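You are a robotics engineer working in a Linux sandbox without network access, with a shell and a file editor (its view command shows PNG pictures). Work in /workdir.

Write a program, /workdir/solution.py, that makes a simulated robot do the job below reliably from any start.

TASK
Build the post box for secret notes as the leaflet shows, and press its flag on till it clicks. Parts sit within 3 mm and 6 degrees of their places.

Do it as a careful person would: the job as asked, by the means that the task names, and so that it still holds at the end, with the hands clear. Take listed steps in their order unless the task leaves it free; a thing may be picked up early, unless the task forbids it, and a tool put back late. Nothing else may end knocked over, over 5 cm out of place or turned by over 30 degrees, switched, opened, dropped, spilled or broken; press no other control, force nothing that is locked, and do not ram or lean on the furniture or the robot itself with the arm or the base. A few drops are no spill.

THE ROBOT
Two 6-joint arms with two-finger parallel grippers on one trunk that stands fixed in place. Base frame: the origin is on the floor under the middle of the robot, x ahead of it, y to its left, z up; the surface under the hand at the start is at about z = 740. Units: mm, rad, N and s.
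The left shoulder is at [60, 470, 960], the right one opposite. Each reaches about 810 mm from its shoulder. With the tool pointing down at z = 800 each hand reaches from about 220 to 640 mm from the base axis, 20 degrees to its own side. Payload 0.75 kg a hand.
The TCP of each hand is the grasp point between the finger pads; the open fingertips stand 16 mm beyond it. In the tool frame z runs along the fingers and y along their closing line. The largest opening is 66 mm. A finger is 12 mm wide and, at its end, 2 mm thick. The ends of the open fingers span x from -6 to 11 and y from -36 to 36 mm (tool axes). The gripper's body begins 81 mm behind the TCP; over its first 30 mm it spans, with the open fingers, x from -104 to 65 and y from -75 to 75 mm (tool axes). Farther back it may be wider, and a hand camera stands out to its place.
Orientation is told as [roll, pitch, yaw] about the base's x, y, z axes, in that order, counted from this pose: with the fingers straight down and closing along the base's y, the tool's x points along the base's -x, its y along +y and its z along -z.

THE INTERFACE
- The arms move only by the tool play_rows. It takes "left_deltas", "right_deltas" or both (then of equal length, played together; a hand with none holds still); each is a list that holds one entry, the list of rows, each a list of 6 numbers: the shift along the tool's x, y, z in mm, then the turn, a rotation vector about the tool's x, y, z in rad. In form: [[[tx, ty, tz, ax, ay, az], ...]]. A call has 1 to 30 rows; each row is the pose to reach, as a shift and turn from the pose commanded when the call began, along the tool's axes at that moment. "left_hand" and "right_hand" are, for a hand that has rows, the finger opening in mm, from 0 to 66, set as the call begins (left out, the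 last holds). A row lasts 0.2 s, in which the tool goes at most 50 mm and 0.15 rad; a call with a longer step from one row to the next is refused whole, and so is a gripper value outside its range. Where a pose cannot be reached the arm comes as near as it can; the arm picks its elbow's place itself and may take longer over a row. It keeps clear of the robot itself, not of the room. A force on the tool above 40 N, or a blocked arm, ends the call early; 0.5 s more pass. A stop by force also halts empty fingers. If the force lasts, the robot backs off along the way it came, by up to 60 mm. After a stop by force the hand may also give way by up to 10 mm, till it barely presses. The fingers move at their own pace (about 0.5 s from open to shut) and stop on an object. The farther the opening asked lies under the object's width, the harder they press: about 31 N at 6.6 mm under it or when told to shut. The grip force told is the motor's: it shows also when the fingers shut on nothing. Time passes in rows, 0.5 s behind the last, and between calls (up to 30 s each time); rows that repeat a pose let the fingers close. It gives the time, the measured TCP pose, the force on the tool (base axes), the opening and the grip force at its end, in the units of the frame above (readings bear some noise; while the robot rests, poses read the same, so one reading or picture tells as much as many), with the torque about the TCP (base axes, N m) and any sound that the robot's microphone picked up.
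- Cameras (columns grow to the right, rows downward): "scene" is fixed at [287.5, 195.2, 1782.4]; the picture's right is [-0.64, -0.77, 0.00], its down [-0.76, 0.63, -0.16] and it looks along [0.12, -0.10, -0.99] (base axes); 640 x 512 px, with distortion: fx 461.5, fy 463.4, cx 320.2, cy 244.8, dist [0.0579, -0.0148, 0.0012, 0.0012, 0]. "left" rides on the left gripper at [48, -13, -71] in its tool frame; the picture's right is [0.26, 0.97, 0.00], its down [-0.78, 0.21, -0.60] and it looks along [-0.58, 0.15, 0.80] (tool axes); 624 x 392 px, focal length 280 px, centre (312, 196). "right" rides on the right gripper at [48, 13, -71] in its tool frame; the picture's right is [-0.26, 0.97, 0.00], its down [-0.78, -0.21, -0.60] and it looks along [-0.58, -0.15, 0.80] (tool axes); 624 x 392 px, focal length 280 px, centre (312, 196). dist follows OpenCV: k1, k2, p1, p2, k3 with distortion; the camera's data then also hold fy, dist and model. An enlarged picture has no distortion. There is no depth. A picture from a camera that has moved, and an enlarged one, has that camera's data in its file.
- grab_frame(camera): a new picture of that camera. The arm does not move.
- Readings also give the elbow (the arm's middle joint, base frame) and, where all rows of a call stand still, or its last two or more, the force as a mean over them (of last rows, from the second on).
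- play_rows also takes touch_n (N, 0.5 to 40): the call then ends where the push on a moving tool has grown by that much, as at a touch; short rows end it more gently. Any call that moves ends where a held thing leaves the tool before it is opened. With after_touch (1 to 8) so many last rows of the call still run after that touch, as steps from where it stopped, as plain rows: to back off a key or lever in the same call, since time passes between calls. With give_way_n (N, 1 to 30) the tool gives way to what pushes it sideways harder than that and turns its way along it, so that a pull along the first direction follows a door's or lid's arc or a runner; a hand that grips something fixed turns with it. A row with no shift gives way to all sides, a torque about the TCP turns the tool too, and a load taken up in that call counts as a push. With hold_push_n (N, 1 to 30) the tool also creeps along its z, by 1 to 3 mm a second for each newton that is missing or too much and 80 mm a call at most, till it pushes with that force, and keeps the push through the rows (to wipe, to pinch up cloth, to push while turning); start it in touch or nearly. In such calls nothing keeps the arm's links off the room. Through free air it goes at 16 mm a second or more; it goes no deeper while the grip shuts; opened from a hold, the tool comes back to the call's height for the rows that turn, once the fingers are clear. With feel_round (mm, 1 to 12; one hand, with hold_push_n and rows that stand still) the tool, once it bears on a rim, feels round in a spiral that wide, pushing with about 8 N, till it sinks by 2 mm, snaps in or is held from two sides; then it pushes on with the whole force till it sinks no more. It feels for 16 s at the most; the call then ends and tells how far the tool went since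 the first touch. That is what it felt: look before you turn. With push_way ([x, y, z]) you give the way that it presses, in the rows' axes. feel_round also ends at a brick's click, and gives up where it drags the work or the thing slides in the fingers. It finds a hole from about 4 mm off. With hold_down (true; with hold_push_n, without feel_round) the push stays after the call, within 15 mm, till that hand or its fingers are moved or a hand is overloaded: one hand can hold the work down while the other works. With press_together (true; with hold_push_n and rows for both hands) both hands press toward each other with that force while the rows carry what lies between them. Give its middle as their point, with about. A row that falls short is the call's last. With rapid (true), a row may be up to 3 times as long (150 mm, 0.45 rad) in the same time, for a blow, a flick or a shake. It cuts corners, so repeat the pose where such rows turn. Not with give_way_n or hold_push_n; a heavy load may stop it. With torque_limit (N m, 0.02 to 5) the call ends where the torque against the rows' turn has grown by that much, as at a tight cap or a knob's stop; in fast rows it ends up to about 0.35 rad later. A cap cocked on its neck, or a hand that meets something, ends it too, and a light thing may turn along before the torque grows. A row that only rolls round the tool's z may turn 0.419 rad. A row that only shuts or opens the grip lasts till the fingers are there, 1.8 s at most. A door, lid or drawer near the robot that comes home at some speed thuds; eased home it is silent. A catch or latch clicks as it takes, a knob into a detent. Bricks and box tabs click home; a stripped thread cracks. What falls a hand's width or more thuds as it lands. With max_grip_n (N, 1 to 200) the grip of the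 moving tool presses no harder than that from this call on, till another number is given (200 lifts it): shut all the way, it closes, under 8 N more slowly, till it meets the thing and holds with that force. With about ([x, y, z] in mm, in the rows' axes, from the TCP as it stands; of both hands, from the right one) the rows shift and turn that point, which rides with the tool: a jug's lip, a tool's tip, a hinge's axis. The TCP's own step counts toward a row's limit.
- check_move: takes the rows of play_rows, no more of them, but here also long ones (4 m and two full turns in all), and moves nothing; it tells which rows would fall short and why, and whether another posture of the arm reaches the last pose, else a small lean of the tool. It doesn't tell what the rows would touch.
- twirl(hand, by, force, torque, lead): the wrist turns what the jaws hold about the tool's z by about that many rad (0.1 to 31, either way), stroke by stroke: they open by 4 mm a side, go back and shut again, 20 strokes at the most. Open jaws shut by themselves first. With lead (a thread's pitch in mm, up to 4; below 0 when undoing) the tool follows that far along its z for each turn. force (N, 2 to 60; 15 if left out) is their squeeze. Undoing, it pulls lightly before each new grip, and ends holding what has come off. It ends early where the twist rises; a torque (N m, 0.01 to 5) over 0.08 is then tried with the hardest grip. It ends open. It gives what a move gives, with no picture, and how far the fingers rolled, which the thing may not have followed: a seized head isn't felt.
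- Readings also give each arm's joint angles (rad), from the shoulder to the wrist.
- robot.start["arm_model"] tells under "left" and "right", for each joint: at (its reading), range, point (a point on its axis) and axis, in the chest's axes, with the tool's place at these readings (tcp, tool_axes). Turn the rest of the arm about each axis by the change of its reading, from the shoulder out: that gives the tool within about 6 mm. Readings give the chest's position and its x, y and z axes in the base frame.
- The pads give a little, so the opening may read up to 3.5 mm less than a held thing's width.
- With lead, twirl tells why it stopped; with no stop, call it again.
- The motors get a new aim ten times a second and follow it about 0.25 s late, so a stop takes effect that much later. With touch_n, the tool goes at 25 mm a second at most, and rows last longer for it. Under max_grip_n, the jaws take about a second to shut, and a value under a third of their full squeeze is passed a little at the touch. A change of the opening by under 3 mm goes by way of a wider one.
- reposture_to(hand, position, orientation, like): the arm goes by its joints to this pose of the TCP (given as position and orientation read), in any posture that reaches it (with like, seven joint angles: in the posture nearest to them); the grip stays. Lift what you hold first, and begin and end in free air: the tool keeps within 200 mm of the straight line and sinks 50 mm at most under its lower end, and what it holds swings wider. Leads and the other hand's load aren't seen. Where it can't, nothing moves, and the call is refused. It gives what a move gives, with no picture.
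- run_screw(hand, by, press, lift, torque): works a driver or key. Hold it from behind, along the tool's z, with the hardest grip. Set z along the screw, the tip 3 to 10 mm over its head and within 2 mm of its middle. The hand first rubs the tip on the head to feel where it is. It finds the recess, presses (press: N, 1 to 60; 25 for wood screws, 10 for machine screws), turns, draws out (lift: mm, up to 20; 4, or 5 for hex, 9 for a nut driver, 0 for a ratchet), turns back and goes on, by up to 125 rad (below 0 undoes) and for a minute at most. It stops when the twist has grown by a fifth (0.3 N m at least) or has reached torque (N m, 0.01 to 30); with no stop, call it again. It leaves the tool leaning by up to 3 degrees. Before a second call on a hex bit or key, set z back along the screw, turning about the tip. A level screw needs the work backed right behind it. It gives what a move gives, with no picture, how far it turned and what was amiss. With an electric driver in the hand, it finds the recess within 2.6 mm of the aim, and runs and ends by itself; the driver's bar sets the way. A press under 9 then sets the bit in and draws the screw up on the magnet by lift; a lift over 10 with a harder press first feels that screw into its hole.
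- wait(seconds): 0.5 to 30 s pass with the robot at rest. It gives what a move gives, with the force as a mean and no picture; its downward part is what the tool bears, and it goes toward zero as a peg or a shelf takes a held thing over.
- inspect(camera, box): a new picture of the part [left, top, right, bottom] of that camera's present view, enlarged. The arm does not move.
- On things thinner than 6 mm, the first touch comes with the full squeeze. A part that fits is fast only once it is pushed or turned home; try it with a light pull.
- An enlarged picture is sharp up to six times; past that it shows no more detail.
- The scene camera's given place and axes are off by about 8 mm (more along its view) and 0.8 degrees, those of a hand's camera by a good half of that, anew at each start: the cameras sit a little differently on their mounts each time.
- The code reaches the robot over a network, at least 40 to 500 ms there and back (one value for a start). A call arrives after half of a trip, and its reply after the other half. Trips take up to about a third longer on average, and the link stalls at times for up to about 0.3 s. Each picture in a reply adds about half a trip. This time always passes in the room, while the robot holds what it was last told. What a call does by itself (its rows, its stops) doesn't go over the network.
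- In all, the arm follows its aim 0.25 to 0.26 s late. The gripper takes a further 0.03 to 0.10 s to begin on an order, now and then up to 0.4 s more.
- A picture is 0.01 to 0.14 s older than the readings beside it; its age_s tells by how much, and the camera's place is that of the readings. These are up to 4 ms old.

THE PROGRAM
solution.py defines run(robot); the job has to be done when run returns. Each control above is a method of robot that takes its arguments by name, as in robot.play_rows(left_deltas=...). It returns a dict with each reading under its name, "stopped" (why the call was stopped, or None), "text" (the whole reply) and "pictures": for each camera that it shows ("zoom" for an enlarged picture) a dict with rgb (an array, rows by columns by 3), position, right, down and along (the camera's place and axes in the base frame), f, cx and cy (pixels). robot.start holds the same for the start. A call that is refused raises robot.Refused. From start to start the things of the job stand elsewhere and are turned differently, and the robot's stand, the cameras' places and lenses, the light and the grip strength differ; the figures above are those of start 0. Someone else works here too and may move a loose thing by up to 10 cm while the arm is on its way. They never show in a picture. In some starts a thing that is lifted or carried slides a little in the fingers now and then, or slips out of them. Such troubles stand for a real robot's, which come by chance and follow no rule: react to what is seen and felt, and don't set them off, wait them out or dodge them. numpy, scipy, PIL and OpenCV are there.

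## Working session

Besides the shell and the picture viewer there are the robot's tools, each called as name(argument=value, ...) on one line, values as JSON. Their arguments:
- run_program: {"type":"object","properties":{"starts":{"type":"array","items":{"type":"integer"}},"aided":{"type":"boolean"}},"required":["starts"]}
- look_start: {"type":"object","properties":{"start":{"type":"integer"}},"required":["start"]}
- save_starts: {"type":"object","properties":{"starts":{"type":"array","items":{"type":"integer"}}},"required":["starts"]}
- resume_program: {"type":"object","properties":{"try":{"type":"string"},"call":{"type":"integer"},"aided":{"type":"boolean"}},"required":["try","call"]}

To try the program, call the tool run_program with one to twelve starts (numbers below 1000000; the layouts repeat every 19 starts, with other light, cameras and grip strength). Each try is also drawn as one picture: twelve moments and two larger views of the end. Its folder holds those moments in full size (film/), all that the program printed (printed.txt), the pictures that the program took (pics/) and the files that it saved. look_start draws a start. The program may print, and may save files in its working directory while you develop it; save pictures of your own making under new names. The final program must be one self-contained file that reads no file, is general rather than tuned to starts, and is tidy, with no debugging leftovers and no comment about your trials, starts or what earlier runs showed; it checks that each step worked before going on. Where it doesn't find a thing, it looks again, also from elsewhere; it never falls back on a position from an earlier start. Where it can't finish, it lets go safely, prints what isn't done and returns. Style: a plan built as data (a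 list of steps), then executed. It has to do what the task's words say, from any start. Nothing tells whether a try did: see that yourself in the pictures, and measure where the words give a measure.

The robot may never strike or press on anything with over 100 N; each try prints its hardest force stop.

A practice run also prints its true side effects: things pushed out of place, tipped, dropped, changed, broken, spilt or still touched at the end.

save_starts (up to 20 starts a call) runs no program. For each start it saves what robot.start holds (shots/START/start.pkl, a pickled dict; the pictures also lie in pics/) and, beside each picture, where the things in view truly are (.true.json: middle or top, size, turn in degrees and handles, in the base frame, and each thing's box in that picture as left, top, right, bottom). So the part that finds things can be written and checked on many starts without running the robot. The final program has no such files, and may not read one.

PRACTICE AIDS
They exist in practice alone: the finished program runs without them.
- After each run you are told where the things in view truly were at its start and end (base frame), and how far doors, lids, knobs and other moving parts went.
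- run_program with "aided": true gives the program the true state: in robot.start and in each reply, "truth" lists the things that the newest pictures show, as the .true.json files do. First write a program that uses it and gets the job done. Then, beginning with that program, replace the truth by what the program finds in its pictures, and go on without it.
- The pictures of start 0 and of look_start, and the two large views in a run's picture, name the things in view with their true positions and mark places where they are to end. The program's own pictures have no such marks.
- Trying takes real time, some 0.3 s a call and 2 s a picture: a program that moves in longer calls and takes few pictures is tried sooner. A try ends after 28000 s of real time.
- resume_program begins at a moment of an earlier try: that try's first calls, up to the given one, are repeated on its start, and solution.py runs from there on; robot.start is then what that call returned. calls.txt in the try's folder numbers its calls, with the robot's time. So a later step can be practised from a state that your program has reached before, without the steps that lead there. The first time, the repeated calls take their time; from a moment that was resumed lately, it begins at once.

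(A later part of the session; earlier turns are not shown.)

```bash
cd /workdir/dev/src; cat 40_arm.py 50_plan.py
```

```text
# ---------------------------------------------------------------- the arms

UPPER_ARM, ELBOW_BEND, FOREARM, HAND = 305.85, 0.196, 300.0, 199.75
REACH = 596.0  # how far the wrist may go from the shoulder
OPEN = 66


class Arm(Eye):
    """One arm. Its frames are true ones: the readings corrected by the calibration."""

    def __init__(self, robot, name):
        super().__init__(robot, name)
        start, model = robot.start, robot.start["arm_model"][name]
        self.side = 1 if name == "left" else -1
        self.signs = np.array([-self.side, 1, 1, -self.side, 1, -self.side])
        self.shoulder = np.add(model["point"][1], start["chest position"])
        self.limits = np.delete(np.array(model["range"]), 2, 0) + (0.08, -0.08)
        self.offsets = np.zeros(6)
        self.read(start)
        self.mount = self.given_mount = inv(self.tool) @ self.mount
        self.sag = np.array([0, 22, 11, 0, 0, 0]) / 1000  # how far each joint rests from its command
        self.play_of = np.array([5, 14, 9, 2.5, 2, 4]) / 1000  # and how far friction holds it back
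        self.command, self.clicked = None, False
        self.opening, self.load, self.grip, self.grasp = OPEN, None, None, None
        self.seen_mount = self.mount  # the camera's mount as the last close look showed it

    # kinematics

    def forward(self, q):
        upper, fore = q[1] + ELBOW_BEND, q[1] + q[2]
        out = UPPER_ARM * math.sin(upper) + FOREARM * math.sin(fore)
        wrist = self.shoulder + (out * math.cos(q[0]), out * math.sin(q[0]),
                                 UPPER_ARM * math.cos(upper) + FOREARM * math.cos(fore))
        rotation = spin(q[0]) @ pitch(fore) @ spin(q[3]) @ pitch(q[4]) @ spin(q[5])
        return pose(wrist + HAND * rotation[:, 2], rotation)

    def wrist(self, frame):
        """Where the wrist is from the shoulder."""
        return frame[:3, 3] - HAND * frame[:3, 2] - self.shoulder

    def inverse(self, frame):
        x, y, z = self.wrist(frame)
        out, far = math.hypot(x, y), min(math.sqrt(x * x + y * y + z * z), UPPER_ARM + FOREARM - 0.5)
        upper = math.atan2(out, z) - math.acos((UPPER_ARM ** 2 + far ** 2 - FOREARM ** 2) / (2 * UPPER_ARM * far))
        fore = math.atan2(out - UPPER_ARM * math.sin(upper), z - UPPER_ARM * math.cos(upper))
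        waist = math.atan2(y, x)
        r = (spin(waist) @ pitch(fore)).T @ frame[:3, :3]
        return np.array([waist, upper - ELBOW_BEND, fore - upper + ELBOW_BEND, math.atan2(r[1, 2], r[0, 2]),
                         math.acos(min(r[2, 2], 1)), math.atan2(r[2, 1], -r[2, 0])])

    def reaches(self, frame, margin=0.0):
        if not 230 < norm(self.wrist(frame)) < REACH - margin:
            return False
        q = self.inverse(frame) - self.offsets
        spare = np.minimum(q - self.limits[:, 0], self.limits[:, 1] - q)
        return spare.min() > margin / 100 and q[4] > 0.3 and abs(q[3]) < 1.7

    def read(self, reply):
        """Takes in a reply; the joint readings are refined by the finer position reading."""
        q = np.delete(reply[self.name + "_joint angles"], 2) * self.signs
        place = self.forward(q)[:3, 3]
        slopes = np.array([self.forward(q + step)[:3, 3] - place for step in np.eye(6) * 1e-4]).T * 1e4
        gain = slopes.T @ inv(slopes @ slopes.T + np.eye(3) * 200 ** 2 / 4)
        self.q = q + gain @ (reply[self.name + "_position"] - place)
        self.width = reply[self.name + "_gripper_width"]
        self.force = np.array(reply[self.name + "_contact_force"])

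    @property
    def tool(self):
        return self.forward(self.q + self.offsets)

    @property
    def camera(self):
        return self.tool @ self.mount

    # motion

    def took(self, reply):
        self.read(reply)
        self.clicked |= bool(re.search("heard.*(snap|click)", reply["text"]))
        if self.load:
            self.load.frame = self.tool @ self.grip
            if self.width < 0.35 * self.grasp.width:
                self.load.seen, self.load = False, None
        return reply

    def anchor(self):
        """Makes the commanded pose known again, hardly moving the arm."""
        self.aim, self.ways, self.trim = self.q, np.zeros(6), np.zeros(6)
        self.command = self.forward(self.q - self.sag)
        self.took(self.robot.reposture_to(
            hand=self.name, position=self.command[:3, 3].tolist(), like=np.insert(self.q * self.signs, 2, 0).tolist(),
            orientation=Rotation.from_matrix(self.command[:3, :3] @ DOWNWARD).as_euler("xyz").tolist()))

    def commands(self, frames):
        """The poses to command so that the joints, which trail behind by their friction, run through the frames."""
        result, last = [], self.command
        for frame in frames:
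            goal = self.inverse(frame) - self.offsets
            self.ways = np.clip(self.ways + (goal - self.aim) / 0.004, -1, 1)
            self.aim = goal
            command = self.forward(goal - self.sag + self.ways * self.play_of + self.trim)
            result += line(last, command, 44)
            last = command
        return result

    def play(self, commands, opening=None, **options):
        """Plays commanded poses."""
        if opening is not None:
            self.opening = options[self.name + "_hand"] = opening
        load = self.load
        while commands:
            commands = line(self.command, commands[0], 44) + commands[1:]
            rows, commands = [inv(self.command) @ command for command in commands[:30]], commands[30:]
            options[self.name + "_deltas"] = [[[*map(float, row[:3, 3]), *map(float, rotvec(row[:3, :3]))]
                                               for row in rows]]
            reply = self.took(self.robot.play_rows(**options))
            self.command = self.command @ rows[-1]
            if reply["stopped"] or "out of reach" in reply["text"]:
                self.anchor()
            if load is not self.load:
                raise Trouble(f"the {load.kind} slipped out of the fingers")
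            if reply["stopped"]:
                raise Trouble(f"the {self.name} arm was stopped: {reply['stopped']}")

    def follow(self, frames, free=True, **options):
        """Runs through true frames. In free air it learns how far the joints trail."""
        if self.command is None:
            self.anchor()
        if free:
            self.aim, self.ways, self.trim = self.q, np.zeros(6), np.zeros(6)
        before = self.q
        self.play(self.commands(frames), **options)
        if free:
            error = np.clip(self.q - self.aim, -0.015, 0.015)
            self.sag = self.sag + error * np.where(np.abs(self.q - before) > 0.1, 0.5, 0.25)
            self.play_of = np.clip(self.play_of - 0.15 * error * self.ways, 0, 0.025)

    def move(self, frame, step=25.0, **options):
        self.follow(line(self.tool, frame, step), **options)

    def settle(self, frame, tolerance, tip=(0, 0, 0), tries=2):
        """Corrects till a point on the tool is within tolerance (mm along x, y, z) of where the frame puts it."""
        for _ in range(tries):
            if (np.abs(apply(self.tool, tip) - apply(frame, tip)) < tolerance).all():
                break
            self.follow([frame])

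    def plumb(self, rise, step, **options):
        """Goes on straight up or down from the last aim, keeping the trim."""
        aim = self.forward(self.aim + self.offsets)
        self.follow(line(aim, shifted(aim, UP * rise), step), False, **options)

    def sink(self, frame, tip, step=0.35):
        """Goes down to the frame slowly, and so evenly. The wrist, whose joints stick least, is trimmed
        so that a point on the tool comes over, and turns like, its place in that frame."""
        tip, q = pose(tip), self.q + self.offsets
        slopes = np.array([difference(self.forward(q + step) @ tip, self.tool @ tip) for step in np.eye(6)[3:] * 1e-4])
        error = difference(frame @ tip, self.tool @ tip)
        change = np.linalg.solve(slopes.T[[0, 1, 5]] * 1e4, error[[0, 1, 5]])
        self.trim[3:] = np.clip(self.trim[3:] + change * (0.7, 0.5, 0.7), -0.035, 0.035)
        self.plumb(min(error[2], -0.7), step)

    def fingers(self, opening, **options):
        self.play([self.command] * 4, opening, **options)

    # seeing

    def viewpoint(self, target, distance, azimuth, elevation, above=0.26):
        """The tool frame at which the camera sees the target over the fingertips, looking toward azimuth."""
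        axes = spin(azimuth) @ pitch(elevation + above) @ np.array([[0, 0, 1.0], [-1, 0, 0], [0, -1, 0]])
        eye = target - distance * (spin(azimuth) @ pitch(elevation))[:, 0]
        return pose(eye, axes) @ inv(self.mount)

    def body(self, frame=None):
        return Body("hand", self.tool if frame is None else frame, hand_shape(round(self.width)))

    # travel

    def lowest(self, frame):
        points = apply(frame, hand_shape(self.opening).points)
        if self.load:
            points = np.vstack([points, apply(frame @ self.grip, self.load.shape.corners)])
        return points[:, 2].min()

    def raised(self, frame, floor):
        """The frame lifted till hand and load clear the floor, and drawn in till the arm reaches it."""
        frame = shifted(frame, UP * max(floor - self.lowest(frame), 0))
        wrist = self.wrist(frame)
        out, most = norm(wrist[:2]), math.sqrt(max((REACH - 4) ** 2 - wrist[2] ** 2, 1))
        return shifted(frame, wrist * (1, 1, 0) * (np.clip(out, min(220, most), most) / out - 1))

    def route(self, goal, floor):
        """Up over the floor, across, and down to the goal."""
        start, end = self.raised(self.tool, floor), self.raised(goal, floor)
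        q_start, q_end = self.inverse(start), self.inverse(end)
        count = int(max(norm(end[:3, 3] - start[:3, 3]) / 35, np.abs(q_end - q_start)[3:].max() / 0.11)) + 1
        across = []
        for share in np.arange(1, count + 1) / count:
            frame = self.forward(q_start + share * (q_end - q_start))
            wrist = self.wrist(start) + share * (self.wrist(end) - self.wrist(start))
            across.append(self.raised(shifted(frame, wrist - self.wrist(frame)), floor))
        return line(self.tool, start) + across + line(end, goal, 20)


class Sighting:
    """Where a hand's camera stood in one picture of a thing that rests on the table."""

    def __init__(self, arm, body, fit, view):
        self.arm, self.body, self.q = arm, body, arm.q.copy()
        self.assumed, self.camera = body.frame, view.camera.frame
        columns = fit.columns(view.camera)
        slack = np.diag([0.6, 0.6, 0.6, 0.003, 0.003, 0.003]) ** 2
        self.weight = np.linalg.cholesky(inv(4 * fit.covariance[columns, columns] + slack)).T


def calibrate(arms, sightings):
    """Finds the joints' offsets, the cameras' mounts and the sighted things' places. Gives each sighting's misfit."""
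    bodies = list(dict.fromkeys(sighting.body for sighting in sightings))
    first = [place_of(body.frame) for body in bodies]
    arm_spread = np.r_[0.02, 0.02, 0.02, 0.05, 0.05, 0.05, 6.0, 6.0, 6.0, 0.006, 0.006, 0.006]
    spread = np.concatenate([arm_spread] * len(arms) + [(15.0, 15.0, 0.1)] * len(bodies))

    def misfits(scaled):
        values = scaled * spread
        for arm, own in zip(arms, values[:12 * len(arms)].reshape(-1, 12)):
            arm.offsets, arm.mount = own[:6], nudged(arm.given_mount, own[6:])
        for body, place, change in zip(bodies, first, values[12 * len(arms):].reshape(-1, 3)):
            body.frame = upright(*(place + change))
        return np.array([s.weight @ difference(
            s.assumed @ inv(s.body.frame) @ s.arm.forward(s.q + s.arm.offsets) @ s.arm.mount, s.camera)
            for s in sightings])

    solution = least_squares(lambda scaled: np.r_[misfits(scaled).ravel(), scaled], np.zeros(len(spread)),
                             loss="soft_l1", f_scale=2.0, max_nfev=25)
    return norm(misfits(solution.x), axis=1)


def clearance(frame, opening, bodies):
    """How near a hand at this frame comes to the table and the bodies."""
    hand, back = hand_shape(opening), inv(frame)
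    corners = apply(frame, hand.points)
    gaps = [corners[:, 2].min() - TABLE]
    for body in bodies:
        if hand.distance(apply(back, body.middle[None]))[0] < body.shape.radius + 30:
            gaps.append(hand.distance(apply(back @ body.frame, body.shape.sparse)).min())
            gaps.append(body.shape.distance(apply(inv(body.frame), corners)).min())
    return min(gaps)

# ---------------------------------------------------------------- where parts go and how they are held

WALLS = ("yellow wall", "blue wall", "red wall")
FOUR_WAYS = [pose(rotation=spin(k * QUARTER)) for k in range(4)]
POST_TOP = SOCKET_FLOOR + POST_HEIGHT
ROOF_SEAT = pose((0, 0, POST_TOP - PLUG_HEIGHT))
WALL_SEAT = pose((-SOCKET_PLACE, 0, BASE_TOP))

# The seats on the base, whose front is its -x side. Each is a list of the poses that are equally good.
SEATS = {
    "post": [[way @ pose((-SOCKET_PLACE, -SOCKET_PLACE, SOCKET_FLOOR))] for way in FOUR_WAYS],
    "yellow wall": [[FOUR_WAYS[2] @ WALL_SEAT @ way for way in FOUR_WAYS[::2]]],
    "blue wall": [[side @ WALL_SEAT @ way for way in FOUR_WAYS[::2]] for side in FOUR_WAYS[1::2]],
    "red wall": [[WALL_SEAT]],
    "roof": [[ROOF_SEAT @ way for way in FOUR_WAYS]],
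    "flag": [[ROOF_SEAT @ pose((0, 0, KNOB_TOP + 1), spin(-QUARTER))]]}
# How far a part sinks from where it first enters its seat.
DEPTH = {"post": BASE_TOP - SOCKET_FLOOR, "roof": PLUG_HEIGHT, "flag": PEG_TOP - KNOB_TOP - 1,
         **dict.fromkeys(WALLS, POST_TOP - BASE_TOP)}
FOOT = {"post": (10, 10), "roof": (39, 39), "flag": (3, 3), **dict.fromkeys(WALLS, (2, 33))}  # half of what enters
HOVER = 22.0  # the slow descent begins this far above the entry
HANDY, OUT_OF_REACH = 1.5, 6.0  # costs: up to the first all is easy, from the second on it can't be done
STANDOFF = 70.0  # the hand looks at a part from this far before it grips


class Grasp:
    """A way to hold a part: the tool's frame on it, the opening before and while it holds, and a cost.
    The pads pinch the place with a spot that lies bite mm beyond the TCP."""

    def __init__(self, place, bite, azimuth, tilt, opening, width, cost=0.0):
        self.pinch = pose(place, spin(azimuth) @ pitch(-tilt) @ DOWNWARD)
        self.frame = self.pinch @ pose((0, 0, -bite))
        self.opening, self.width = opening, width
        self.cost = cost + (2.2 * (tilt - 0.1)) ** 2 * (1 if tilt > 0 else 2)

    def at(self, frame):
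        """This grasp with the tool's frame on the part as it was measured."""
        result = copy.copy(self)
        result.frame = frame
        return result

    def through(self, seat):
        """This grasp of a seated part as a grasp of the base."""
        result = copy.copy(self)
        result.pinch, result.frame, result.cost = seat @ self.pinch, seat @ self.frame, self.cost + 0.3
        return result


def grasps_of(kind):
    tilts = np.arange(-3, 6) * 0.17
    if kind == "post":
        return [Grasp((0, 0, height), 0, k * QUARTER, tilt, 36, 20, 0.2 * (height > 70))
                for height in (62, 76) for k in range(4) for tilt in tilts]
    if kind in WALLS:
        base = upright(0, 0, 0)
        posts = [Body("post", base @ seat) for seat, in SEATS["post"]]
        grasps = [Grasp((0, along, WALL_HEIGHT - down), 2, side * QUARTER, tilt, 18, 4, abs(along) / 25 + (14 - down) / 8)
                  for along in (0, -7, 7, -14, 14) for down in (14, 9) for side in (-1, 1) for tilt in tilts]
        return [grasp for grasp in grasps if clearance(base @ WALL_SEAT @ grasp.frame, grasp.opening, posts) > 4.5]
    if kind == "roof":
        return [Grasp((0, 0, KNOB_TOP - 7), 7, k * np.pi / 8, tilt, 40, 22) for k in range(16) for tilt in tilts[2:]]
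    if kind == "flag":
        return [Grasp((0, 0, 13.5), 10, k * np.pi / 8, tilt, 34, 18) for k in range(16) for tilt in tilts[2:]]
    rim = (62 + SOCKET_PLACE + SOCKET_HALF) / 2
    return [Grasp(spin(k * QUARTER) @ (rim, along + 1.5 * side, BASE_TOP - 4), 12, (k + side) * QUARTER, tilt, 20, 10)
            for k in range(4) for along in (-SOCKET_PLACE, SOCKET_PLACE) for side in (-1, 1) for tilt in tilts[2:6]]


GRASPS = {kind: grasps_of(kind) for kind in [*SEATS, "base"]}
# How a part may lie on the table, and the grasps with which it is stood up again.
LYING = {"post": [pose((-45, 0, 10), pitch(QUARTER)) @ way for way in FOUR_WAYS],
         "flag": [pose((-25, 0, 9), pitch(QUARTER) @ spin(roll)) for roll in (-0.35, np.pi + 0.35)], "roof": []}
RIGHTING = {"post": [Grasp((0, 0, height), 14, k * QUARTER, side * tilt, 36, 20, abs(height - 62) / 40)
                     for height in (45, 62, 76) for k in range(4) for side in (-1, 1)
                     for tilt in (0.9, 1.05, 1.2, 1.35, QUARTER)],
            "flag": [Grasp((0, 0, 11), 14, k * np.pi / 8, tilt, 34, 18) for k in range(16) for tilt in (0.8, 0.87)]}
END_FOR_END = pose((0, 0, POST_HEIGHT), np.array([[0, 1, 0], [1, 0, 0], [0, 0, -1.0]]))  # leaves a post as it is
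WORKSITE = np.array([330.0, 0.0])  # where both arms work best


def drawn_back(frame, distance):
    return frame @ pose((0, 0, -distance))


def strain(distance):
    """The cost of working with the wrist this far from the shoulder, where the arm grows unsteady."""
    return np.where(distance < REACH - 4, (np.maximum(distance - 520, 0) / 60) ** 2, np.inf)


def room(frame, grasp, bodies):
    """Whether the hand has room to come to this frame, or to leave it, along its fingers."""
    return all(clearance(drawn_back(frame, back), grasp.opening, bodies) > 2.5 for back in (0, 25))


def can_take(arm, frame, grasp, others):
    """Whether the arm can grip a part that lies at this frame."""
    tool = frame @ grasp.frame
    return tool[2, 2] < -0.5 and abs(tool[2, 1]) < 0.6 and arm.reaches(tool, 2) and arm.reaches(drawn_back(tool, STANDOFF)) \
        and room(tool, grasp, others)


def takings(arms, part, others):
    """The arms and grasps with which a part can be picked up where it is."""
    grasps = RIGHTING.get(part.kind, []) if tilt_of(part.frame) > 0.6 else GRASPS[part.kind]
    return [(arm, grasp) for arm in arms for grasp in grasps if can_take(arm, part.frame, grasp, others)
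            and hand_shape(grasp.width + 1).distance(apply(inv(grasp.frame), part.shape.sparse)).min() > 0]


def seating_cost(arm, grasp, kind, target, others):
    """The cost of bringing a part, held this way, down into the target pose; infinite if it can't be done."""
    tool = target @ grasp.frame
    high = shifted(tool, UP * (DEPTH[kind] + HOVER / 2))
    if not (arm.reaches(tool, 4) and arm.reaches(high, 4) and room(tool, grasp, others)):
        return np.inf
    return grasp.cost + float(strain(norm(arm.wrist(high))))


def reach_costs(places, ways):
    """The least cost of a task on the base, with that at each of the places (x, y, yaw).
    The ways to do it are given as (arm, cost, tool frame on the base)."""
    cosine, sine, best = np.cos(places[:, 2]), np.sin(places[:, 2]), np.full(len(places), 50.0)
    wrists = {(arm, *np.round((frame[:3, 3] - HAND * frame[:3, 2]) / 6) * 6): cost
              for arm, cost, frame in sorted(ways, key=lambda way: -way[1])}
    for (arm, x, y, z), cost in wrists.items():
        distance = np.sqrt((places[:, 0] + cosine * x - sine * y - arm.shoulder[0]) ** 2
                           + (places[:, 1] + sine * x + cosine * y - arm.shoulder[1]) ** 2
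                           + (TABLE + z - arm.shoulder[2]) ** 2)
        best = np.minimum(best, cost + np.minimum(strain(distance), OUT_OF_REACH + np.abs(distance - REACH) / 15))
    return best


def footprint(body):
    """Points round a thing's outline on the table."""
    return np.unique(np.round(apply(body.frame, body.shape.sparse)[:, :2] / 4), axis=0) * 4


def gaps(places, half, points):
    """How near the points come to a square of this half width at each of the places (x, y, yaw)."""
    x, y = points[:, 0] - places[..., :1], points[:, 1] - places[..., 1:2]
    cosine, sine = np.cos(places[..., 2:]), np.sin(places[..., 2:])
    along, across = np.abs(cosine * x + sine * y) - half, np.abs(cosine * y - sine * x) - half
    outside = np.hypot(np.maximum(along, 0), np.maximum(across, 0))
    return (outside + np.minimum(np.maximum(along, across), 0)).min(-1, initial=1000.0)
```

```bash
cd /workdir/dev/src; cat 60_table.py
```

```text
# ---------------------------------------------------------------- the table

def note(*words):
    pass


def seat_priors(parts):
    """The play that parts have in their holders."""
    play = {"post": ((0.25, 0.25, 0.15), (0.008, 0.008, 0.012)), "rack": ((0.4, 0.8, 0.2), (0.003, 0.02, 0.005))}
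    return [Prior(part, *play.get(part.kind, play.get(part.holder.kind, ((0.8, 0.8, 0.4), 0.01))),
                  part.holder, part.seat) for part in parts]


class Table:
    """What is known of the things on the table, and what the arms can do with them."""

    def __init__(self, arms):
        self.arms = arms
        self.things, self.fixtures, self.base = [], [PLATFORM], None
        self.clutter = np.zeros((0, 2))  # spots that aren't bare table, besides the things

    @property
    def free_arms(self):
        return [arm for arm in self.arms if not arm.load]

    @property
    def standing(self):
        """The things that rest on the table itself."""
        return [thing for thing in self.things if not thing.holder and all(arm.load is not thing for arm in self.arms)]

    def group(self, body):
        """The base or rack that a body belongs to, or the body itself, followed by all that sits in it."""
        root = body.holder or body
        return [root] + [thing for thing in self.things if thing.holder is root]

    @property
    def box(self):
        return self.group(self.base)

    def loose(self, kind):
        return [thing for thing in self.things if thing.kind == kind and not thing.home]

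    def besides(self, *bodies):
        return [body for body in self.things + self.fixtures if body not in bodies]

    def put(self, body, frame):
        """Notes that a body, with all that sits in it, is now at this frame."""
        body.frame = frame
        for member in self.group(body)[1:]:
            member.frame = frame @ member.seat

    def open_seats(self, kind):
        filled = [thing.seat[:3, 3] for thing in self.things if thing.home]
        return [seat for seat in SEATS[kind] if all(norm(seat[0][:3, 3] - place) > 5 for place in filled)]

    def ways(self, kind):
        """The arms, parts and grasps with which a loose part of this kind is held, or else can be picked up."""
        held = [(arm, arm.load, arm.grasp.at(inv(arm.grip))) for arm in self.arms if arm.load]
        askew = [part for part in self.loose(kind) if part.holder is self.base]
        return [way for way in held if way[1].kind == kind] or [
            (arm, part, grasp) for part in askew or self.loose(kind)
            for arm, grasp in takings(self.free_arms, part, self.besides(part))]

    def choose(self, kind, ways):
        """The cost, arm, part, grasp and seat for the next part of this kind.
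        The hardest of the handy seats comes first, and the parts that hem the base in."""
        choices = []
        for seat in self.open_seats(kind):
            options = [(seating_cost(arm, grasp, kind, self.base.frame @ frame, self.besides(part)),
                        arm, part, grasp, frame) for arm, part, grasp in ways for frame in seat]
            choices += sorted(options, key=lambda o: o[0] + norm(o[2].position - self.base.position) / 500)[:1]
        return min(choices, key=lambda choice: choice[0] if choice[0] > HANDY else -choice[0], default=(np.inf,))

    def building_costs(self, places, kind):
        """How awkward it is to finish the box with the base at each of the places; the next kind counts double."""
        total = np.zeros(len(places))
        for later in filter(self.loose, SEATS):
            if later == "flag":
                ways = list(itertools.product(self.arms, GRASPS[later]))
            else:
                ways = [(arm, grasp) for arm in self.arms for grasp in GRASPS[later]
                        if any(arm.reaches(part.frame @ grasp.frame, 8) for part in self.loose(later))]
                ways = [(arm, arm.grasp.at(inv(arm.grip))) for arm in self.arms
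                        if arm.load and arm.load.kind == later != "post"] or ways
            lift = pose(UP * (DEPTH[later] + HOVER / 2))
            for seat in SEATS[later] if later == "post" else self.open_seats(later):
                total += (0.5 if kind == "post" != later else 1.0) * reach_costs(
                    places, [(arm, grasp.cost, lift @ frame @ grasp.frame) for arm, grasp in ways for frame in seat])
        return total

    def choose_front(self, places, kind):
        """Makes the best side the base's front, as long as no wall is in. Gives the least building costs."""
        fronts = 1 if any(part.kind in WALLS for part in self.box) else 4
        turned = np.vstack([places + (0, 0, k * QUARTER) for k in range(fronts)])
        costs = self.building_costs(turned, kind).reshape(fronts, -1)
        way = FOUR_WAYS[costs[:, norm(places - place_of(self.base.frame), axis=1).argmin()].argmin()]
        self.base.frame = self.base.frame @ way
        for part in self.box[1:]:
            part.seat = inv(way) @ part.seat
        return costs.min(0)

    def handles(self):
        """The arms, parts and grasps by which the base might be slid: by a socket's rim or by a part in it."""
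        grasps = [(self.base, grasp) for grasp in GRASPS["base"]]
        grasps += [(part, grasp.through(part.seat)) for part in self.box[1:] for grasp in GRASPS[part.kind]
                   if grasp.cost < 1 and part.home]
        return [(arm, part, grasp) for arm in self.free_arms for part, grasp in grasps]

    def slide_path(self, kind, handy, stuck):
        """If the building gets much easier with the base elsewhere: the frames on the way there,
        and the parts that have to be cleared off it. Stuck parts are gone round."""
        here, steps = place_of(self.base.frame), np.array([12.5, 12.5, 0.2])
        low, high = (np.array([(305, -230, 0), (max(here[0] + 30, 560), 230, 0)]) - here) / steps
        cells = grid(*(np.arange(min(math.ceil(low[i]), 0), max(high[i], 0) + 0.1) for i in (0, 1)), np.arange(-4, 5))
        places, start = here + cells * steps, norm(cells, axis=1).argmin()
        costs, away = self.choose_front(places, kind), norm(cells * steps * (1, 1, 80), axis=1)
        grips = reach_costs(places, [(arm, grasp.cost, grasp.frame) for arm, _, grasp in self.handles()])
        tolls, crossed = np.where(grips < OUT_OF_REACH, (1 + grips / 4) / 400, np.inf), {}
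        for thing in [None] + [thing for thing in self.standing if thing is not self.base]:
            gap = gaps(places, 62, self.clutter if thing is None else footprint(thing))
            if thing is None or thing.kind == "rack":
                blocked = gap < np.minimum(gap[start] - 2 + 0.05 * away, 5)
                tolls += np.where(blocked, np.inf, np.maximum(18 - gap, 0) ** 2 / 12000)
            else:
                crossed[thing] = gap < np.minimum(gap[start] - 2 + 0.25 * away, 18)
                tolls += np.where(crossed[thing], np.inf if handy or thing in stuck else 1 / 120, 0)
        a, b = KDTree(cells).query_pairs(1.8, output_type="ndarray").T
        lengths = norm((places[a] - places[b]) * (1, 1, 80), axis=1) * np.minimum(tolls[a] + tolls[b], 100) / 2
        efforts, parents = dijkstra(coo_matrix((lengths, (a, b)), (len(cells),) * 2), False, start, True)
        totals = costs + efforts + 30 * tolls
        nodes = [totals.argmin()]
        if not totals[nodes[0]] < costs[start] - (2.0 if handy else 0.6) or \
                (handy and costs[nodes[0]] > costs.min() + 2.5):
            return [], []
        while nodes[0] != start:
            nodes.insert(0, parents[nodes[0]])
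        path = gaussian_filter1d(np.pad(cells[nodes], ((3, 3), (0, 0)), "edge"), 1.3, axis=0, mode="nearest")
        return ([upright(*place) for place in place_of(self.base.frame) + path * steps],
                [thing for thing in crossed if crossed[thing][nodes].any()])

    def best_handle(self, path):
        """The arm and grasp that take the base farthest along a path, and that part of the path."""
        others, options = self.besides(*self.box), []
        for arm, part, grasp in self.handles():
            if can_take(arm, self.base.frame, grasp, self.besides(part)):
                frames = list(itertools.takewhile(lambda frame: arm.reaches(frame @ grasp.frame, 2) and clearance(
                    frame @ grasp.frame, grasp.width, others) > 3, path))
                while frames and not can_take(arm, frames[-1], grasp, others):
                    frames.pop()
                if len(frames) > 5:
                    cost = grasp.cost + max(strain(norm(arm.wrist(frame @ grasp.frame))) for frame in frames)
                    options.append((cost + 4 * (1 - len(frames) / len(path)) + (len(frames) < len(path)),
                                    arm, grasp, frames))
        return min(options, key=lambda option: option[0])[1:] if options else None

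    def in_the_way(self, part):
        """Whether a small part stands where the box is to be built, too near it to be picked up later."""
        site = WORKSITE if self.loose("post") else self.base.position[:2]
        return norm(part.position[:2] - site) < 165

    def spare_place(self, arm, part, grasp, path=(), rest=np.eye(4)):
        """A free spot, off the base's path, where the arm can stand, or else rest, a part that it holds this way."""
        places = grid(np.arange(270, 600, 20), np.arange(-340, 350, 20), (0,))
        outlines = [footprint(thing) for thing in self.standing if thing is not part] + [self.clutter]
        outlines += [footprint(Body("base", frame))[::3] for frame in path[::2]]
        free = gaps(places, 0, np.vstack(outlines)) - norm(apply(rest, part.shape.corners[0])[:2])
        far = np.array([norm(places[:, :2] - each.shoulder[:2], axis=1) for each in self.arms])
        crowding = sum(np.maximum(200 - norm(places[:, :2] - site, axis=1), 0)
                       for site in (WORKSITE, self.base.position[:2], *(frame[:2, 3] for frame in path[-1:])))
        costs = np.abs(far.min(0) - 440) / 100 - np.minimum(free, 70) / 25 + crowding / 20 \
            + norm(places[:, :2] - part.position[:2], axis=1) / 400
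        for frame in path:
            free = np.minimum(free, norm(places[:, :2] - frame[:2, 3], axis=1) - 62)
        if clearance(upright(0, 0, 0) @ rest @ grasp.frame, grasp.opening, []) < 2.5:
            return None
        for i in sorted(np.flatnonzero(free > 22), key=lambda i: costs[i])[:200]:
            frames = [upright(*places[i, :2], yaw) @ rest for yaw in np.arange(12) * np.pi / 6]
            for frame in sorted(frames, key=lambda frame: abs(norm(arm.wrist(frame @ grasp.frame)) - 400)):
                tool = frame @ grasp.frame
                if all(arm.reaches(back, 8) and clearance(back, grasp.opening, self.besides(part)) > 2.5
                       for back in (tool, drawn_back(tool, 55), shifted(tool, UP * 60))):
                    return frame
        return None

    def resting_place(self, arm, part, grasp, path=()):
        """Where a part that is held this way can be put down: upright if that can be done, else on its side."""
        rests = [np.eye(4)] + [rest for rest in LYING.get(part.kind, []) if (rest @ grasp.frame)[2, 2] < -0.6]
        frames = (self.spare_place(arm, part, grasp, path, rest) for rest in rests)
        return next((frame for frame in frames if frame is not None), None)

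    def clearing(self, parts, path=()):
        """The arm, part and grasp with which one of the parts can be moved to a free spot."""
        for part in parts:
            ways = takings(self.free_arms, part, self.besides(part))
            for arm, grasp in sorted(ways, key=lambda way: way[1].cost + strain(
                    norm(way[0].wrist(part.frame @ way[1].frame))))[:8]:
                if self.spare_place(arm, part, grasp, path) is not None:
                    return arm, part, grasp
        return None

    def righting(self, part):
        """The arm, part and grasp with which a fallen part can be stood up, or at least laid on a free spot."""
        frames = [part.frame, part.frame @ END_FOR_END] if part.kind == "post" else [part.frame]
        ways = []
        for frame in frames:
            part.frame = frame
            ways += [(grasp.cost + strain(norm(arm.wrist(frame @ grasp.frame))), frame, arm, grasp)
                     for arm, grasp in takings(self.free_arms, part, self.besides(part))]
        for place in (self.spare_place, self.resting_place):
            for _, frame, arm, grasp in sorted(ways, key=lambda way: way[0])[:20]:
                part.frame = frame
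                if place(arm, part, grasp) is not None:
                    return arm, part, grasp
        return None
```

```bash
cd /workdir/dev/src; cat 70_survey.py
```

```text
# ---------------------------------------------------------------- finding things

AREA = np.stack(np.meshgrid(np.arange(200.0, 860, 4), np.arange(-420.0, 460, 4), indexing="ij"), -1)
AREA_CORNERS = grid((220, 780), (-380, 420), (TABLE,))
# How each thing looks from afar: its colour, half its width, its middle's height, and the turn that looks the same.
BLOBS = {"base": (WOOD, 60, 12, QUARTER), "rack": (WHITE, 55, 12, np.pi), "roof": (RED, 55, 12, QUARTER),
         "post": (WOOD, 10, 45, 2 * np.pi), "flag": (WHITE, 9, 9, 2 * np.pi)}
ENOUGH = {"base": 0.6, "rack": 0.45, "roof": 0.6, "post": 0.63, "flag": 0.58}  # share of its edges that must be seen
LOOSE = (20, 20, 15), (0.2, 0.2, 0.3)  # the spreads of a fallen part's pose
NOTCH = grid((6.5, 7.5, 8.5), (-1, 0, 1), (POST_HEIGHT,))
PENNANT = np.array([(0, y, 48 + z * (26 - y)) for y in (6, 10, 14, 18, 22) for z in (-0.2, 0, 0.2)])


def from_above(view, mask, height):
    """A mask of a picture as a map of the table, taking all that it shows to be at this height."""
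    pixels = view.project(np.dstack([AREA, np.full(AREA.shape[:2], TABLE + height)]))
    return mask[view.index(pixels)] & view.inside(pixels, 0)


def covered_by(view, bodies, margin):
    """The part of a picture that the bodies take up, with a margin in mm."""
    mask = np.zeros(view.robot.shape, np.uint8)
    for body in bodies:
        hull = cv2.convexHull(np.round(view.project(apply(body.frame, body.shape.points))).astype(np.int32))
        cv2.fillPoly(mask, [hull], 1)
        cv2.polylines(mask, [hull], True, 1, int(2 * margin * view.scale(body.middle)) + 1)
    return mask > 0


def facing(view, part):
    """The frame of a post or the flag, turned about its axis to where its grooves or its pennant are seen."""
    def notch(frame):
        spots = [view.project(apply(frame, NOTCH + (0, y, 0))) for y in (-5.5, 0, 5.5)]
        left, middle, right = np.log(view.sample(np.array(spots)).mean(1) + 20)
        return min(norm(middle - left), norm(middle - right), 0.6)

    def pennant(frame):
        spots = view.index(view.project(apply(frame, PENNANT)))
        return view.masks[YELLOW][spots].mean() + 0.3 * view.masks[WOOD][spots].mean()

    if part.kind == "post":
        frames = [part.frame @ way for way in FOUR_WAYS]
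        notches = np.array([notch(frame) for frame in frames])
        scores = notches + np.roll(notches, -1)
    else:
        frames = [part.frame @ pose(rotation=spin(angle)) for angle in np.arange(120) * np.pi / 60]
        scores = gaussian_filter1d([pennant(frame) for frame in frames], 1.5, mode="wrap")
    return frames[scores.argmax()] if scores.max() > scores[0] + 0.15 else part.frame


def variants(part):
    """Poses that a fallen part might have instead: tipped up or down, and rolled about its axis."""
    across = unit(np.cross(part.frame[:3, 2] + (1e-6, 0, 0), UP))
    return [about(part.middle, across * tip) @ part.frame @ way for tip in (0, -0.2, 0.2, -0.45, 0.45)
            for way in FOUR_WAYS[:4 if part.kind == "post" else 1]]


class Lookout(Table):
    """Gets the arms about and finds the things with the cameras."""

    def __init__(self, robot):
        super().__init__([Arm(robot, name) for name in ("left", "right")])
        self.scene = Eye(robot, "scene")

    def other(self, arm):
        return self.arms[arm is self.arms[0]]

    def travel(self, arm, goal, **options):
        floor = max(thing.corners[:, 2].max() for thing in self.things + [PLATFORM] if thing is not arm.load) + 22
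        arm.follow(arm.route(goal, floor), **options)

    def park(self, arm, azimuth=0.0):
        rest = pose(arm.shoulder + spin(azimuth) @ (240, 0, 40), spin(azimuth) @ DOWNWARD)
        if norm(arm.tool[:3, 3] - rest[:3, 3]) > 40:
            self.travel(arm, rest)

    def clear_the_view(self):
        """Parks the arms where they hide least of the table from the scene camera."""
        eye = self.scene.camera[:3, 3]

        def aside(arm, azimuth):
            hand = arm.shoulder + grid((0,), (0,), (40, 140, 240, 300)) + spin(azimuth)[:, 0] * 240
            shadow = eye + (hand - eye) * (TABLE - eye[2]) / np.minimum(hand[:, 2:] - eye[2], -20)
            return min((np.abs(shadow[:, :2] - (470, 20)) - (240, 340)).max(1).min(), 100)

        for arm in self.arms:
            self.park(arm, max((0.0, -1.4 * arm.side), key=lambda azimuth: aside(arm, azimuth)))

    def outlooks(self):
        """The cameras to search with, each brought to its place when its turn comes."""
        self.clear_the_view()
        yield self.scene
        for across, elevation in ((0, 1.0), (170, 1.15), (-120, 0.85)):
            for arm in self.free_arms:
                target = np.array([450, across * arm.side, TABLE])
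                toward = target - arm.shoulder
                self.park(self.other(arm))
                self.travel(arm, arm.viewpoint(target, 400, math.atan2(toward[1], toward[0]), elevation), opening=OPEN)
                yield arm

    def locate(self, view, root, guesses, reach, others, spreads):
        """Fits a thing, with all that sits in it, to a view. The guessed frames are first slid by up to reach mm."""
        group, best = self.group(root), None

        def slid(frame, reach):
            self.put(root, frame)
            shift, merit = slide(view, [Contour(view, body, others) for body in group], reach * view.scale(root.middle))
            return merit, shifted(frame, view.at_height(view.project(root.middle) + shift, root.middle[2]) - root.middle)

        def fitted(reaches):
            prior = Prior(root, *spreads, pivot=pose(root.shape.middle, root.frame[:3, :3].T))
            return Fit([view], group, [prior, *seat_priors(group[1:])], others, reaches)

        for _, frame in sorted((slid(guess, reach) for guess in guesses), key=lambda entry: -entry[0])[:5]:
            self.put(root, slid(frame, 8)[1])
            fit = fitted((12, 8, 6, 4, 3, 2))
            if root.kind in ("post", "flag") and tilt_of(root.frame) < 0.3:
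                root.frame = facing(view, root)
                fit = fitted((8, 5, 3, 2))
            if best is None or fit.support() > best[0]:
                best = fit.support(), fit, [body.frame for body in group]
            if best[0] > 0.78:
                break
        for body, frame in zip(group, best[2]):
            body.frame = frame
        return best[1]

    def sight(self, eye, root, guesses, reach, others):
        """Takes a close picture of a thing near the guessed frames and stands it on the table where it is seen.
        Tells how well it is seen."""
        self.put(root, guesses[0])
        view = eye.picture(np.vstack([body.corners for body in self.group(root)]), reach + 10)
        fit = self.locate(view, root, guesses, reach, others, ((20, 20, 10), (0.02, 0.02, 0.3)))
        note(fit, "sight", eye.name, root.kind, root.position, np.degrees(yaw_of(root.frame)).round(1))
        self.put(root, upright(*view.at_height(view.project(root.position), TABLE)[:2], yaw_of(root.frame)))
        crowded = any(norm(root.position - other.position) < 0.9 * (BLOBS[root.kind][1] + BLOBS[other.kind][1])
                      for other in others if other.kind in BLOBS and not other.holder)
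        return 0.0 if crowded else fit.support()

    def blobs(self, view, root, known):
        """The spots of the table where a picture shows the colours of a thing, apart from the known things."""
        colour, half, height, _ = BLOBS[root.kind]
        colours = [colour] + [part.shape.colour for part in self.group(root)[1:]]
        mask = view.masks[colours].any(0) & ~covered_by(view, known, 4)
        height = 45 if len(colours) > 1 else height
        filled = np.mean([from_above(view, mask, height * share) for share in (0.25, 0.6, 1, 1.4, 1.75)], 0) ** 2
        score = gaussian_filter(filled, half / 7) - 1.3 * gaussian_filter(filled, half / 2.5)
        for _ in range(5):
            spot = AREA[np.unravel_index(score.argmax(), score.shape)]
            if score.max() > 0.02:
                yield spot
            score[norm(AREA - spot, axis=2) < max(1.3 * half, 25)] = 0

    def seek(self, eye, view, root, known):
        """Searches a view of the table for a thing; tells whether it was found. A part that isn't plainly seen
        to stand is also sought as fallen, first round its last known place."""
        if root.kind not in BLOBS:
            return False
        (_, half, _, period), was = BLOBS[root.kind], root.frame
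        yaws = np.arange(-period / 2, period / 2, 1.0 if root.kind == "flag" else min(3.5 / half, 0.2)) + yaw_of(was)
        spots, best = list(self.blobs(view, root, known)), (ENOUGH[root.kind], was)
        for spot in spots:
            support = self.sight(eye, root, [upright(*spot, yaw) for yaw in yaws], 20 + half / 2, known)
            best = max(best, (support, root.frame), key=lambda entry: entry[0])
            if support > ENOUGH[root.kind] + 0.1:
                break
        if root.kind in LYING and was[0, 3] > 0:
            for spot, reach in [(was[:2, 3], 130)] + [(spot, 50) for spot in spots]:
                if best[0] < ENOUGH[root.kind] + 0.1:
                    support = self.sight_fallen(eye, root, spot, reach, known)
                    best = max(best, (support, root.frame), key=lambda entry: entry[0])
        self.put(root, best[1])
        return best[1] is not was

    def sight_fallen(self, eye, part, spot, reach, others):
        """Looks round a spot for a part that lies, or stands on something; tells how well it is seen."""
        guesses = [upright(*spot, yaw, TABLE + BASE_TOP) @ rest
                   for yaw in np.arange(32) * np.pi / 16 for rest in [np.eye(4), *LYING[part.kind]]]
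        view = eye.picture(grid(spot[:1], spot[1:], (TABLE, TABLE + 60)), reach + 40)
        self.locate(view, part, guesses, reach, others, LOOSE)
        fit = self.locate(eye.picture(part.corners, 25), part, variants(part), 12, others, LOOSE)
        note(fit, "fallen", eye.name, part.kind, part.middle, part.frame[:3, 2])
        return fit.support()

    def study(self, part, others):
        """Measures a fallen part from two sides; tells whether it is there."""
        arm = min(self.free_arms, key=lambda arm: norm(part.middle - arm.shoulder))
        points, views, best = apply(part.frame, part.shape.sparse), [], (0.0, part.frame)

        def drawbacks(frame):
            eye = (frame @ arm.mount)[:3, 3]
            alike = sum(unit(eye - part.middle) @ unit(view.camera.position - part.middle) for view in views)
            hidden = np.any([other.hides(points, eye, 0) for other in others], 0).mean()
            return 3 * hidden + 2 * alike + norm(eye - part.middle) / 400 - unit(eye - part.middle)[2]

        self.park(self.other(arm))
        for _ in range(2):
            self.travel(arm, min(self.viewpoints(arm, part.middle), key=drawbacks), opening=OPEN)
            views.append(arm.picture(part.corners, 35))
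        others, second = [*others, arm.body()], views[1].camera.frame
        for first in views:
            views[1].camera.frame, part.frame = second, best[1]
            self.locate(first, part, variants(part), 25, others, LOOSE)
            priors = [Prior(part, 15, 0.3, pivot=pose(part.shape.middle)), Prior(views[1].camera, 1.5, 0.004)]
            fit = Fit(views, [part], priors, others, (12, 8, 6, 4, 3, 2), [[part]], 15)
            note(fit, "study", part.kind, part.middle, part.frame[:3, 2])
            best = max(best, (min(fit.support(view=view) for view in views), part.frame), key=lambda entry: entry[0])
        part.frame = best[1]
        return best[0] > 0.5

    def fill_rack(self, eye, rack):
        """Finds which wall stands in which slot of the rack; tells whether all four are there."""
        rack.frame = upright(*rack.position[:2], wrap(yaw_of(rack.frame), np.pi))
        walls = [Body("red wall", rack.frame @ seat) for seat in RACK_SEATS]
        view = eye.picture(np.vstack([body.corners for body in (rack, *walls)]), 15)
        for wall, seat in zip(walls, RACK_SEATS):
            points = apply(wall.frame, grid((0,), np.arange(-28, 29, 4), (55, 62, 68, 72, 74)))
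            spots = view.index(view.project(points))
            wall.kind = max(WALLS, key=lambda kind: view.masks[SHAPES[kind].colour][spots].mean())
            wall.shape, wall.holder, wall.seat = SHAPES[wall.kind], rack, seat
        note("walls", [wall.kind for wall in walls])
        complete = sorted(wall.kind for wall in walls) == sorted([*WALLS, "blue wall"])
        self.things += walls * complete
        return complete

    def map_clutter(self, view):
        """Notes what else lies on the table. What lies far off is taken to lean back from its front edge."""
        bare = view.masks[GREEN] | covered_by(view, self.things, 8)
        taken = cv2.morphologyEx(from_above(view, ~bare, 0).astype(np.uint8), cv2.MORPH_OPEN, np.ones((4, 4))) > 0
        self.clutter = AREA[::3, ::3][taken[::3, ::3]]
        deep = cv2.morphologyEx(taken.astype(np.uint8), cv2.MORPH_OPEN, np.ones((15, 10))) > 0
        boxes = []
        for strip in range(0, AREA.shape[1], 12):
            spots = AREA[100:, strip:strip + 12][deep[100:, strip:strip + 12]]
            if len(spots):
                (x, low), high = spots.min(0), spots[:, 1].max()
                boxes += [((x + back, low, TABLE), (x + 200, high, TABLE + top))
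                          for back, top in ((0, 50), (25, 110), (60, 280))]
        self.fixtures = [PLATFORM] + ([Body("stand", np.eye(4), block_shape(boxes))] if boxes else [])
        note("clutter", view, taken, self)

    def survey(self):
        """Makes sure where all things on the table are: first from the scene camera, then from the hands."""
        missing = self.standing

        def known():
            return [thing for thing in self.things if (thing.holder or thing) not in missing]

        for eye in self.outlooks():
            for root in [root for root in missing if root.seen and not root.fallen]:
                was = root.frame
                others = [thing for thing in self.besides(*self.group(root), *self.fixtures) if (thing.holder or thing).seen]
                if self.sight(eye, root, [was], 14, others) > ENOUGH[root.kind]:
                    missing.remove(root)
                else:
                    self.put(root, was)
            view, fallen = eye.picture(AREA_CORNERS, 20) if missing or eye is self.scene else None, {}
            for root in list(missing):
                was = root.frame
                if self.seek(eye, view, root, known()) and (root.seen or root.kind != "rack" or self.fill_rack(eye, root)):
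                    root.seen = True
                    missing.remove(root)
                    fallen.update({root: was} if root.fallen else {})
            if eye is self.scene:
                self.map_clutter(view)
            for part, was in fallen.items():
                if not self.study(part, [thing for thing in known() if thing is not part]):
                    part.frame = was
                    missing.append(part)
            if not missing:
                return
        raise Trouble("can't find the " + " and the ".join(root.kind for root in missing))

    def find_parts(self):
        self.things = [Body(kind, upright(0, 0, 0)) for kind in ("base", "rack", "roof", *["post"] * 4, "flag")]
        self.base = self.things[0]
        self.survey()

    def viewpoints(self, arm, target):
        """The frames from which an arm's camera can look at a point."""
        toward = target - arm.shoulder
        frames = [arm.viewpoint(target, distance, math.atan2(toward[1], toward[0]) + swing, elevation)
                  for distance, swing, elevation in grid((220, 260, 300, 350), np.linspace(-1.5, 1.5, 11),
                                                         np.linspace(0.55, 1.15, 5))]
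        frames = [frame for frame in frames if arm.reaches(frame, 12) and arm.lowest(frame) > TABLE + 125
                  and clearance(frame, OPEN, self.fixtures) > 40]
        if not frames:
            raise Trouble("no place to look from")
        return frames

    def postures(self, arm):
        """Seven very different postures from which an arm's camera sees the base."""
        frames = self.viewpoints(arm, self.base.middle)
        joints = np.array([arm.inverse(frame) for frame in frames]) * (1, 1, 1, 1, 1, 0.5)
        chosen = [norm(joints - joints.mean(0), axis=1).argmin()]
        while len(chosen) < 7:
            chosen.append(norm(joints[:, None] - joints[chosen], axis=2).min(1).argmax())
        return [frames[i] for i in chosen[:1] + sorted(chosen[1:], key=lambda i: joints[i, 5])]

    def tune_arms(self):
        """Calibrates the arms and their cameras on the base, and brings the scene camera in line with them."""
        first, sightings, misfits = self.base.frame, [], []
        start = {body: body.frame for body in self.things}
        for arm in self.arms:
            self.park(self.other(arm))
            for frame in self.postures(arm):
                self.travel(arm, frame)
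                view = arm.picture(self.base.corners, 45 if sum(s.arm is arm for s in sightings) < 2 else 15)
                prior = Prior(view.camera, 20, 0.08)
                aim_camera(view, [self.base], self.things, 55, np.arange(-2, 3) * 0.04, (-0.06, 0, 0.06))
                fit = Fit([view], [self.base], [prior], self.things, (10, 7, 5, 4, 3, 2, 2))
                if fit.support() > 0.5:
                    sightings.append(Sighting(arm, self.base, fit, view))
                    misfits = calibrate(self.arms, sightings)
                    for body, was in start.items():
                        body.frame = self.base.frame @ inv(first) @ was
                else:
                    note(fit, "cal")
        note("misfits", misfits, self.base.position, np.degrees(yaw_of(self.base.frame)))
        tuned, self.scene.mount = self.base.frame, self.base.frame @ inv(first) @ self.scene.mount
        self.survey()
        if norm(difference(self.base.frame, tuned) * (1, 1, 1, 0, 0, 100)) > 4:
            raise Trouble("the base has been moved")
        if any(sum(s.arm is arm and misfit < 4 for s, misfit in zip(sightings, misfits)) < 5 for arm in self.arms):
            raise Trouble("the hands' cameras don't agree on the base")
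```

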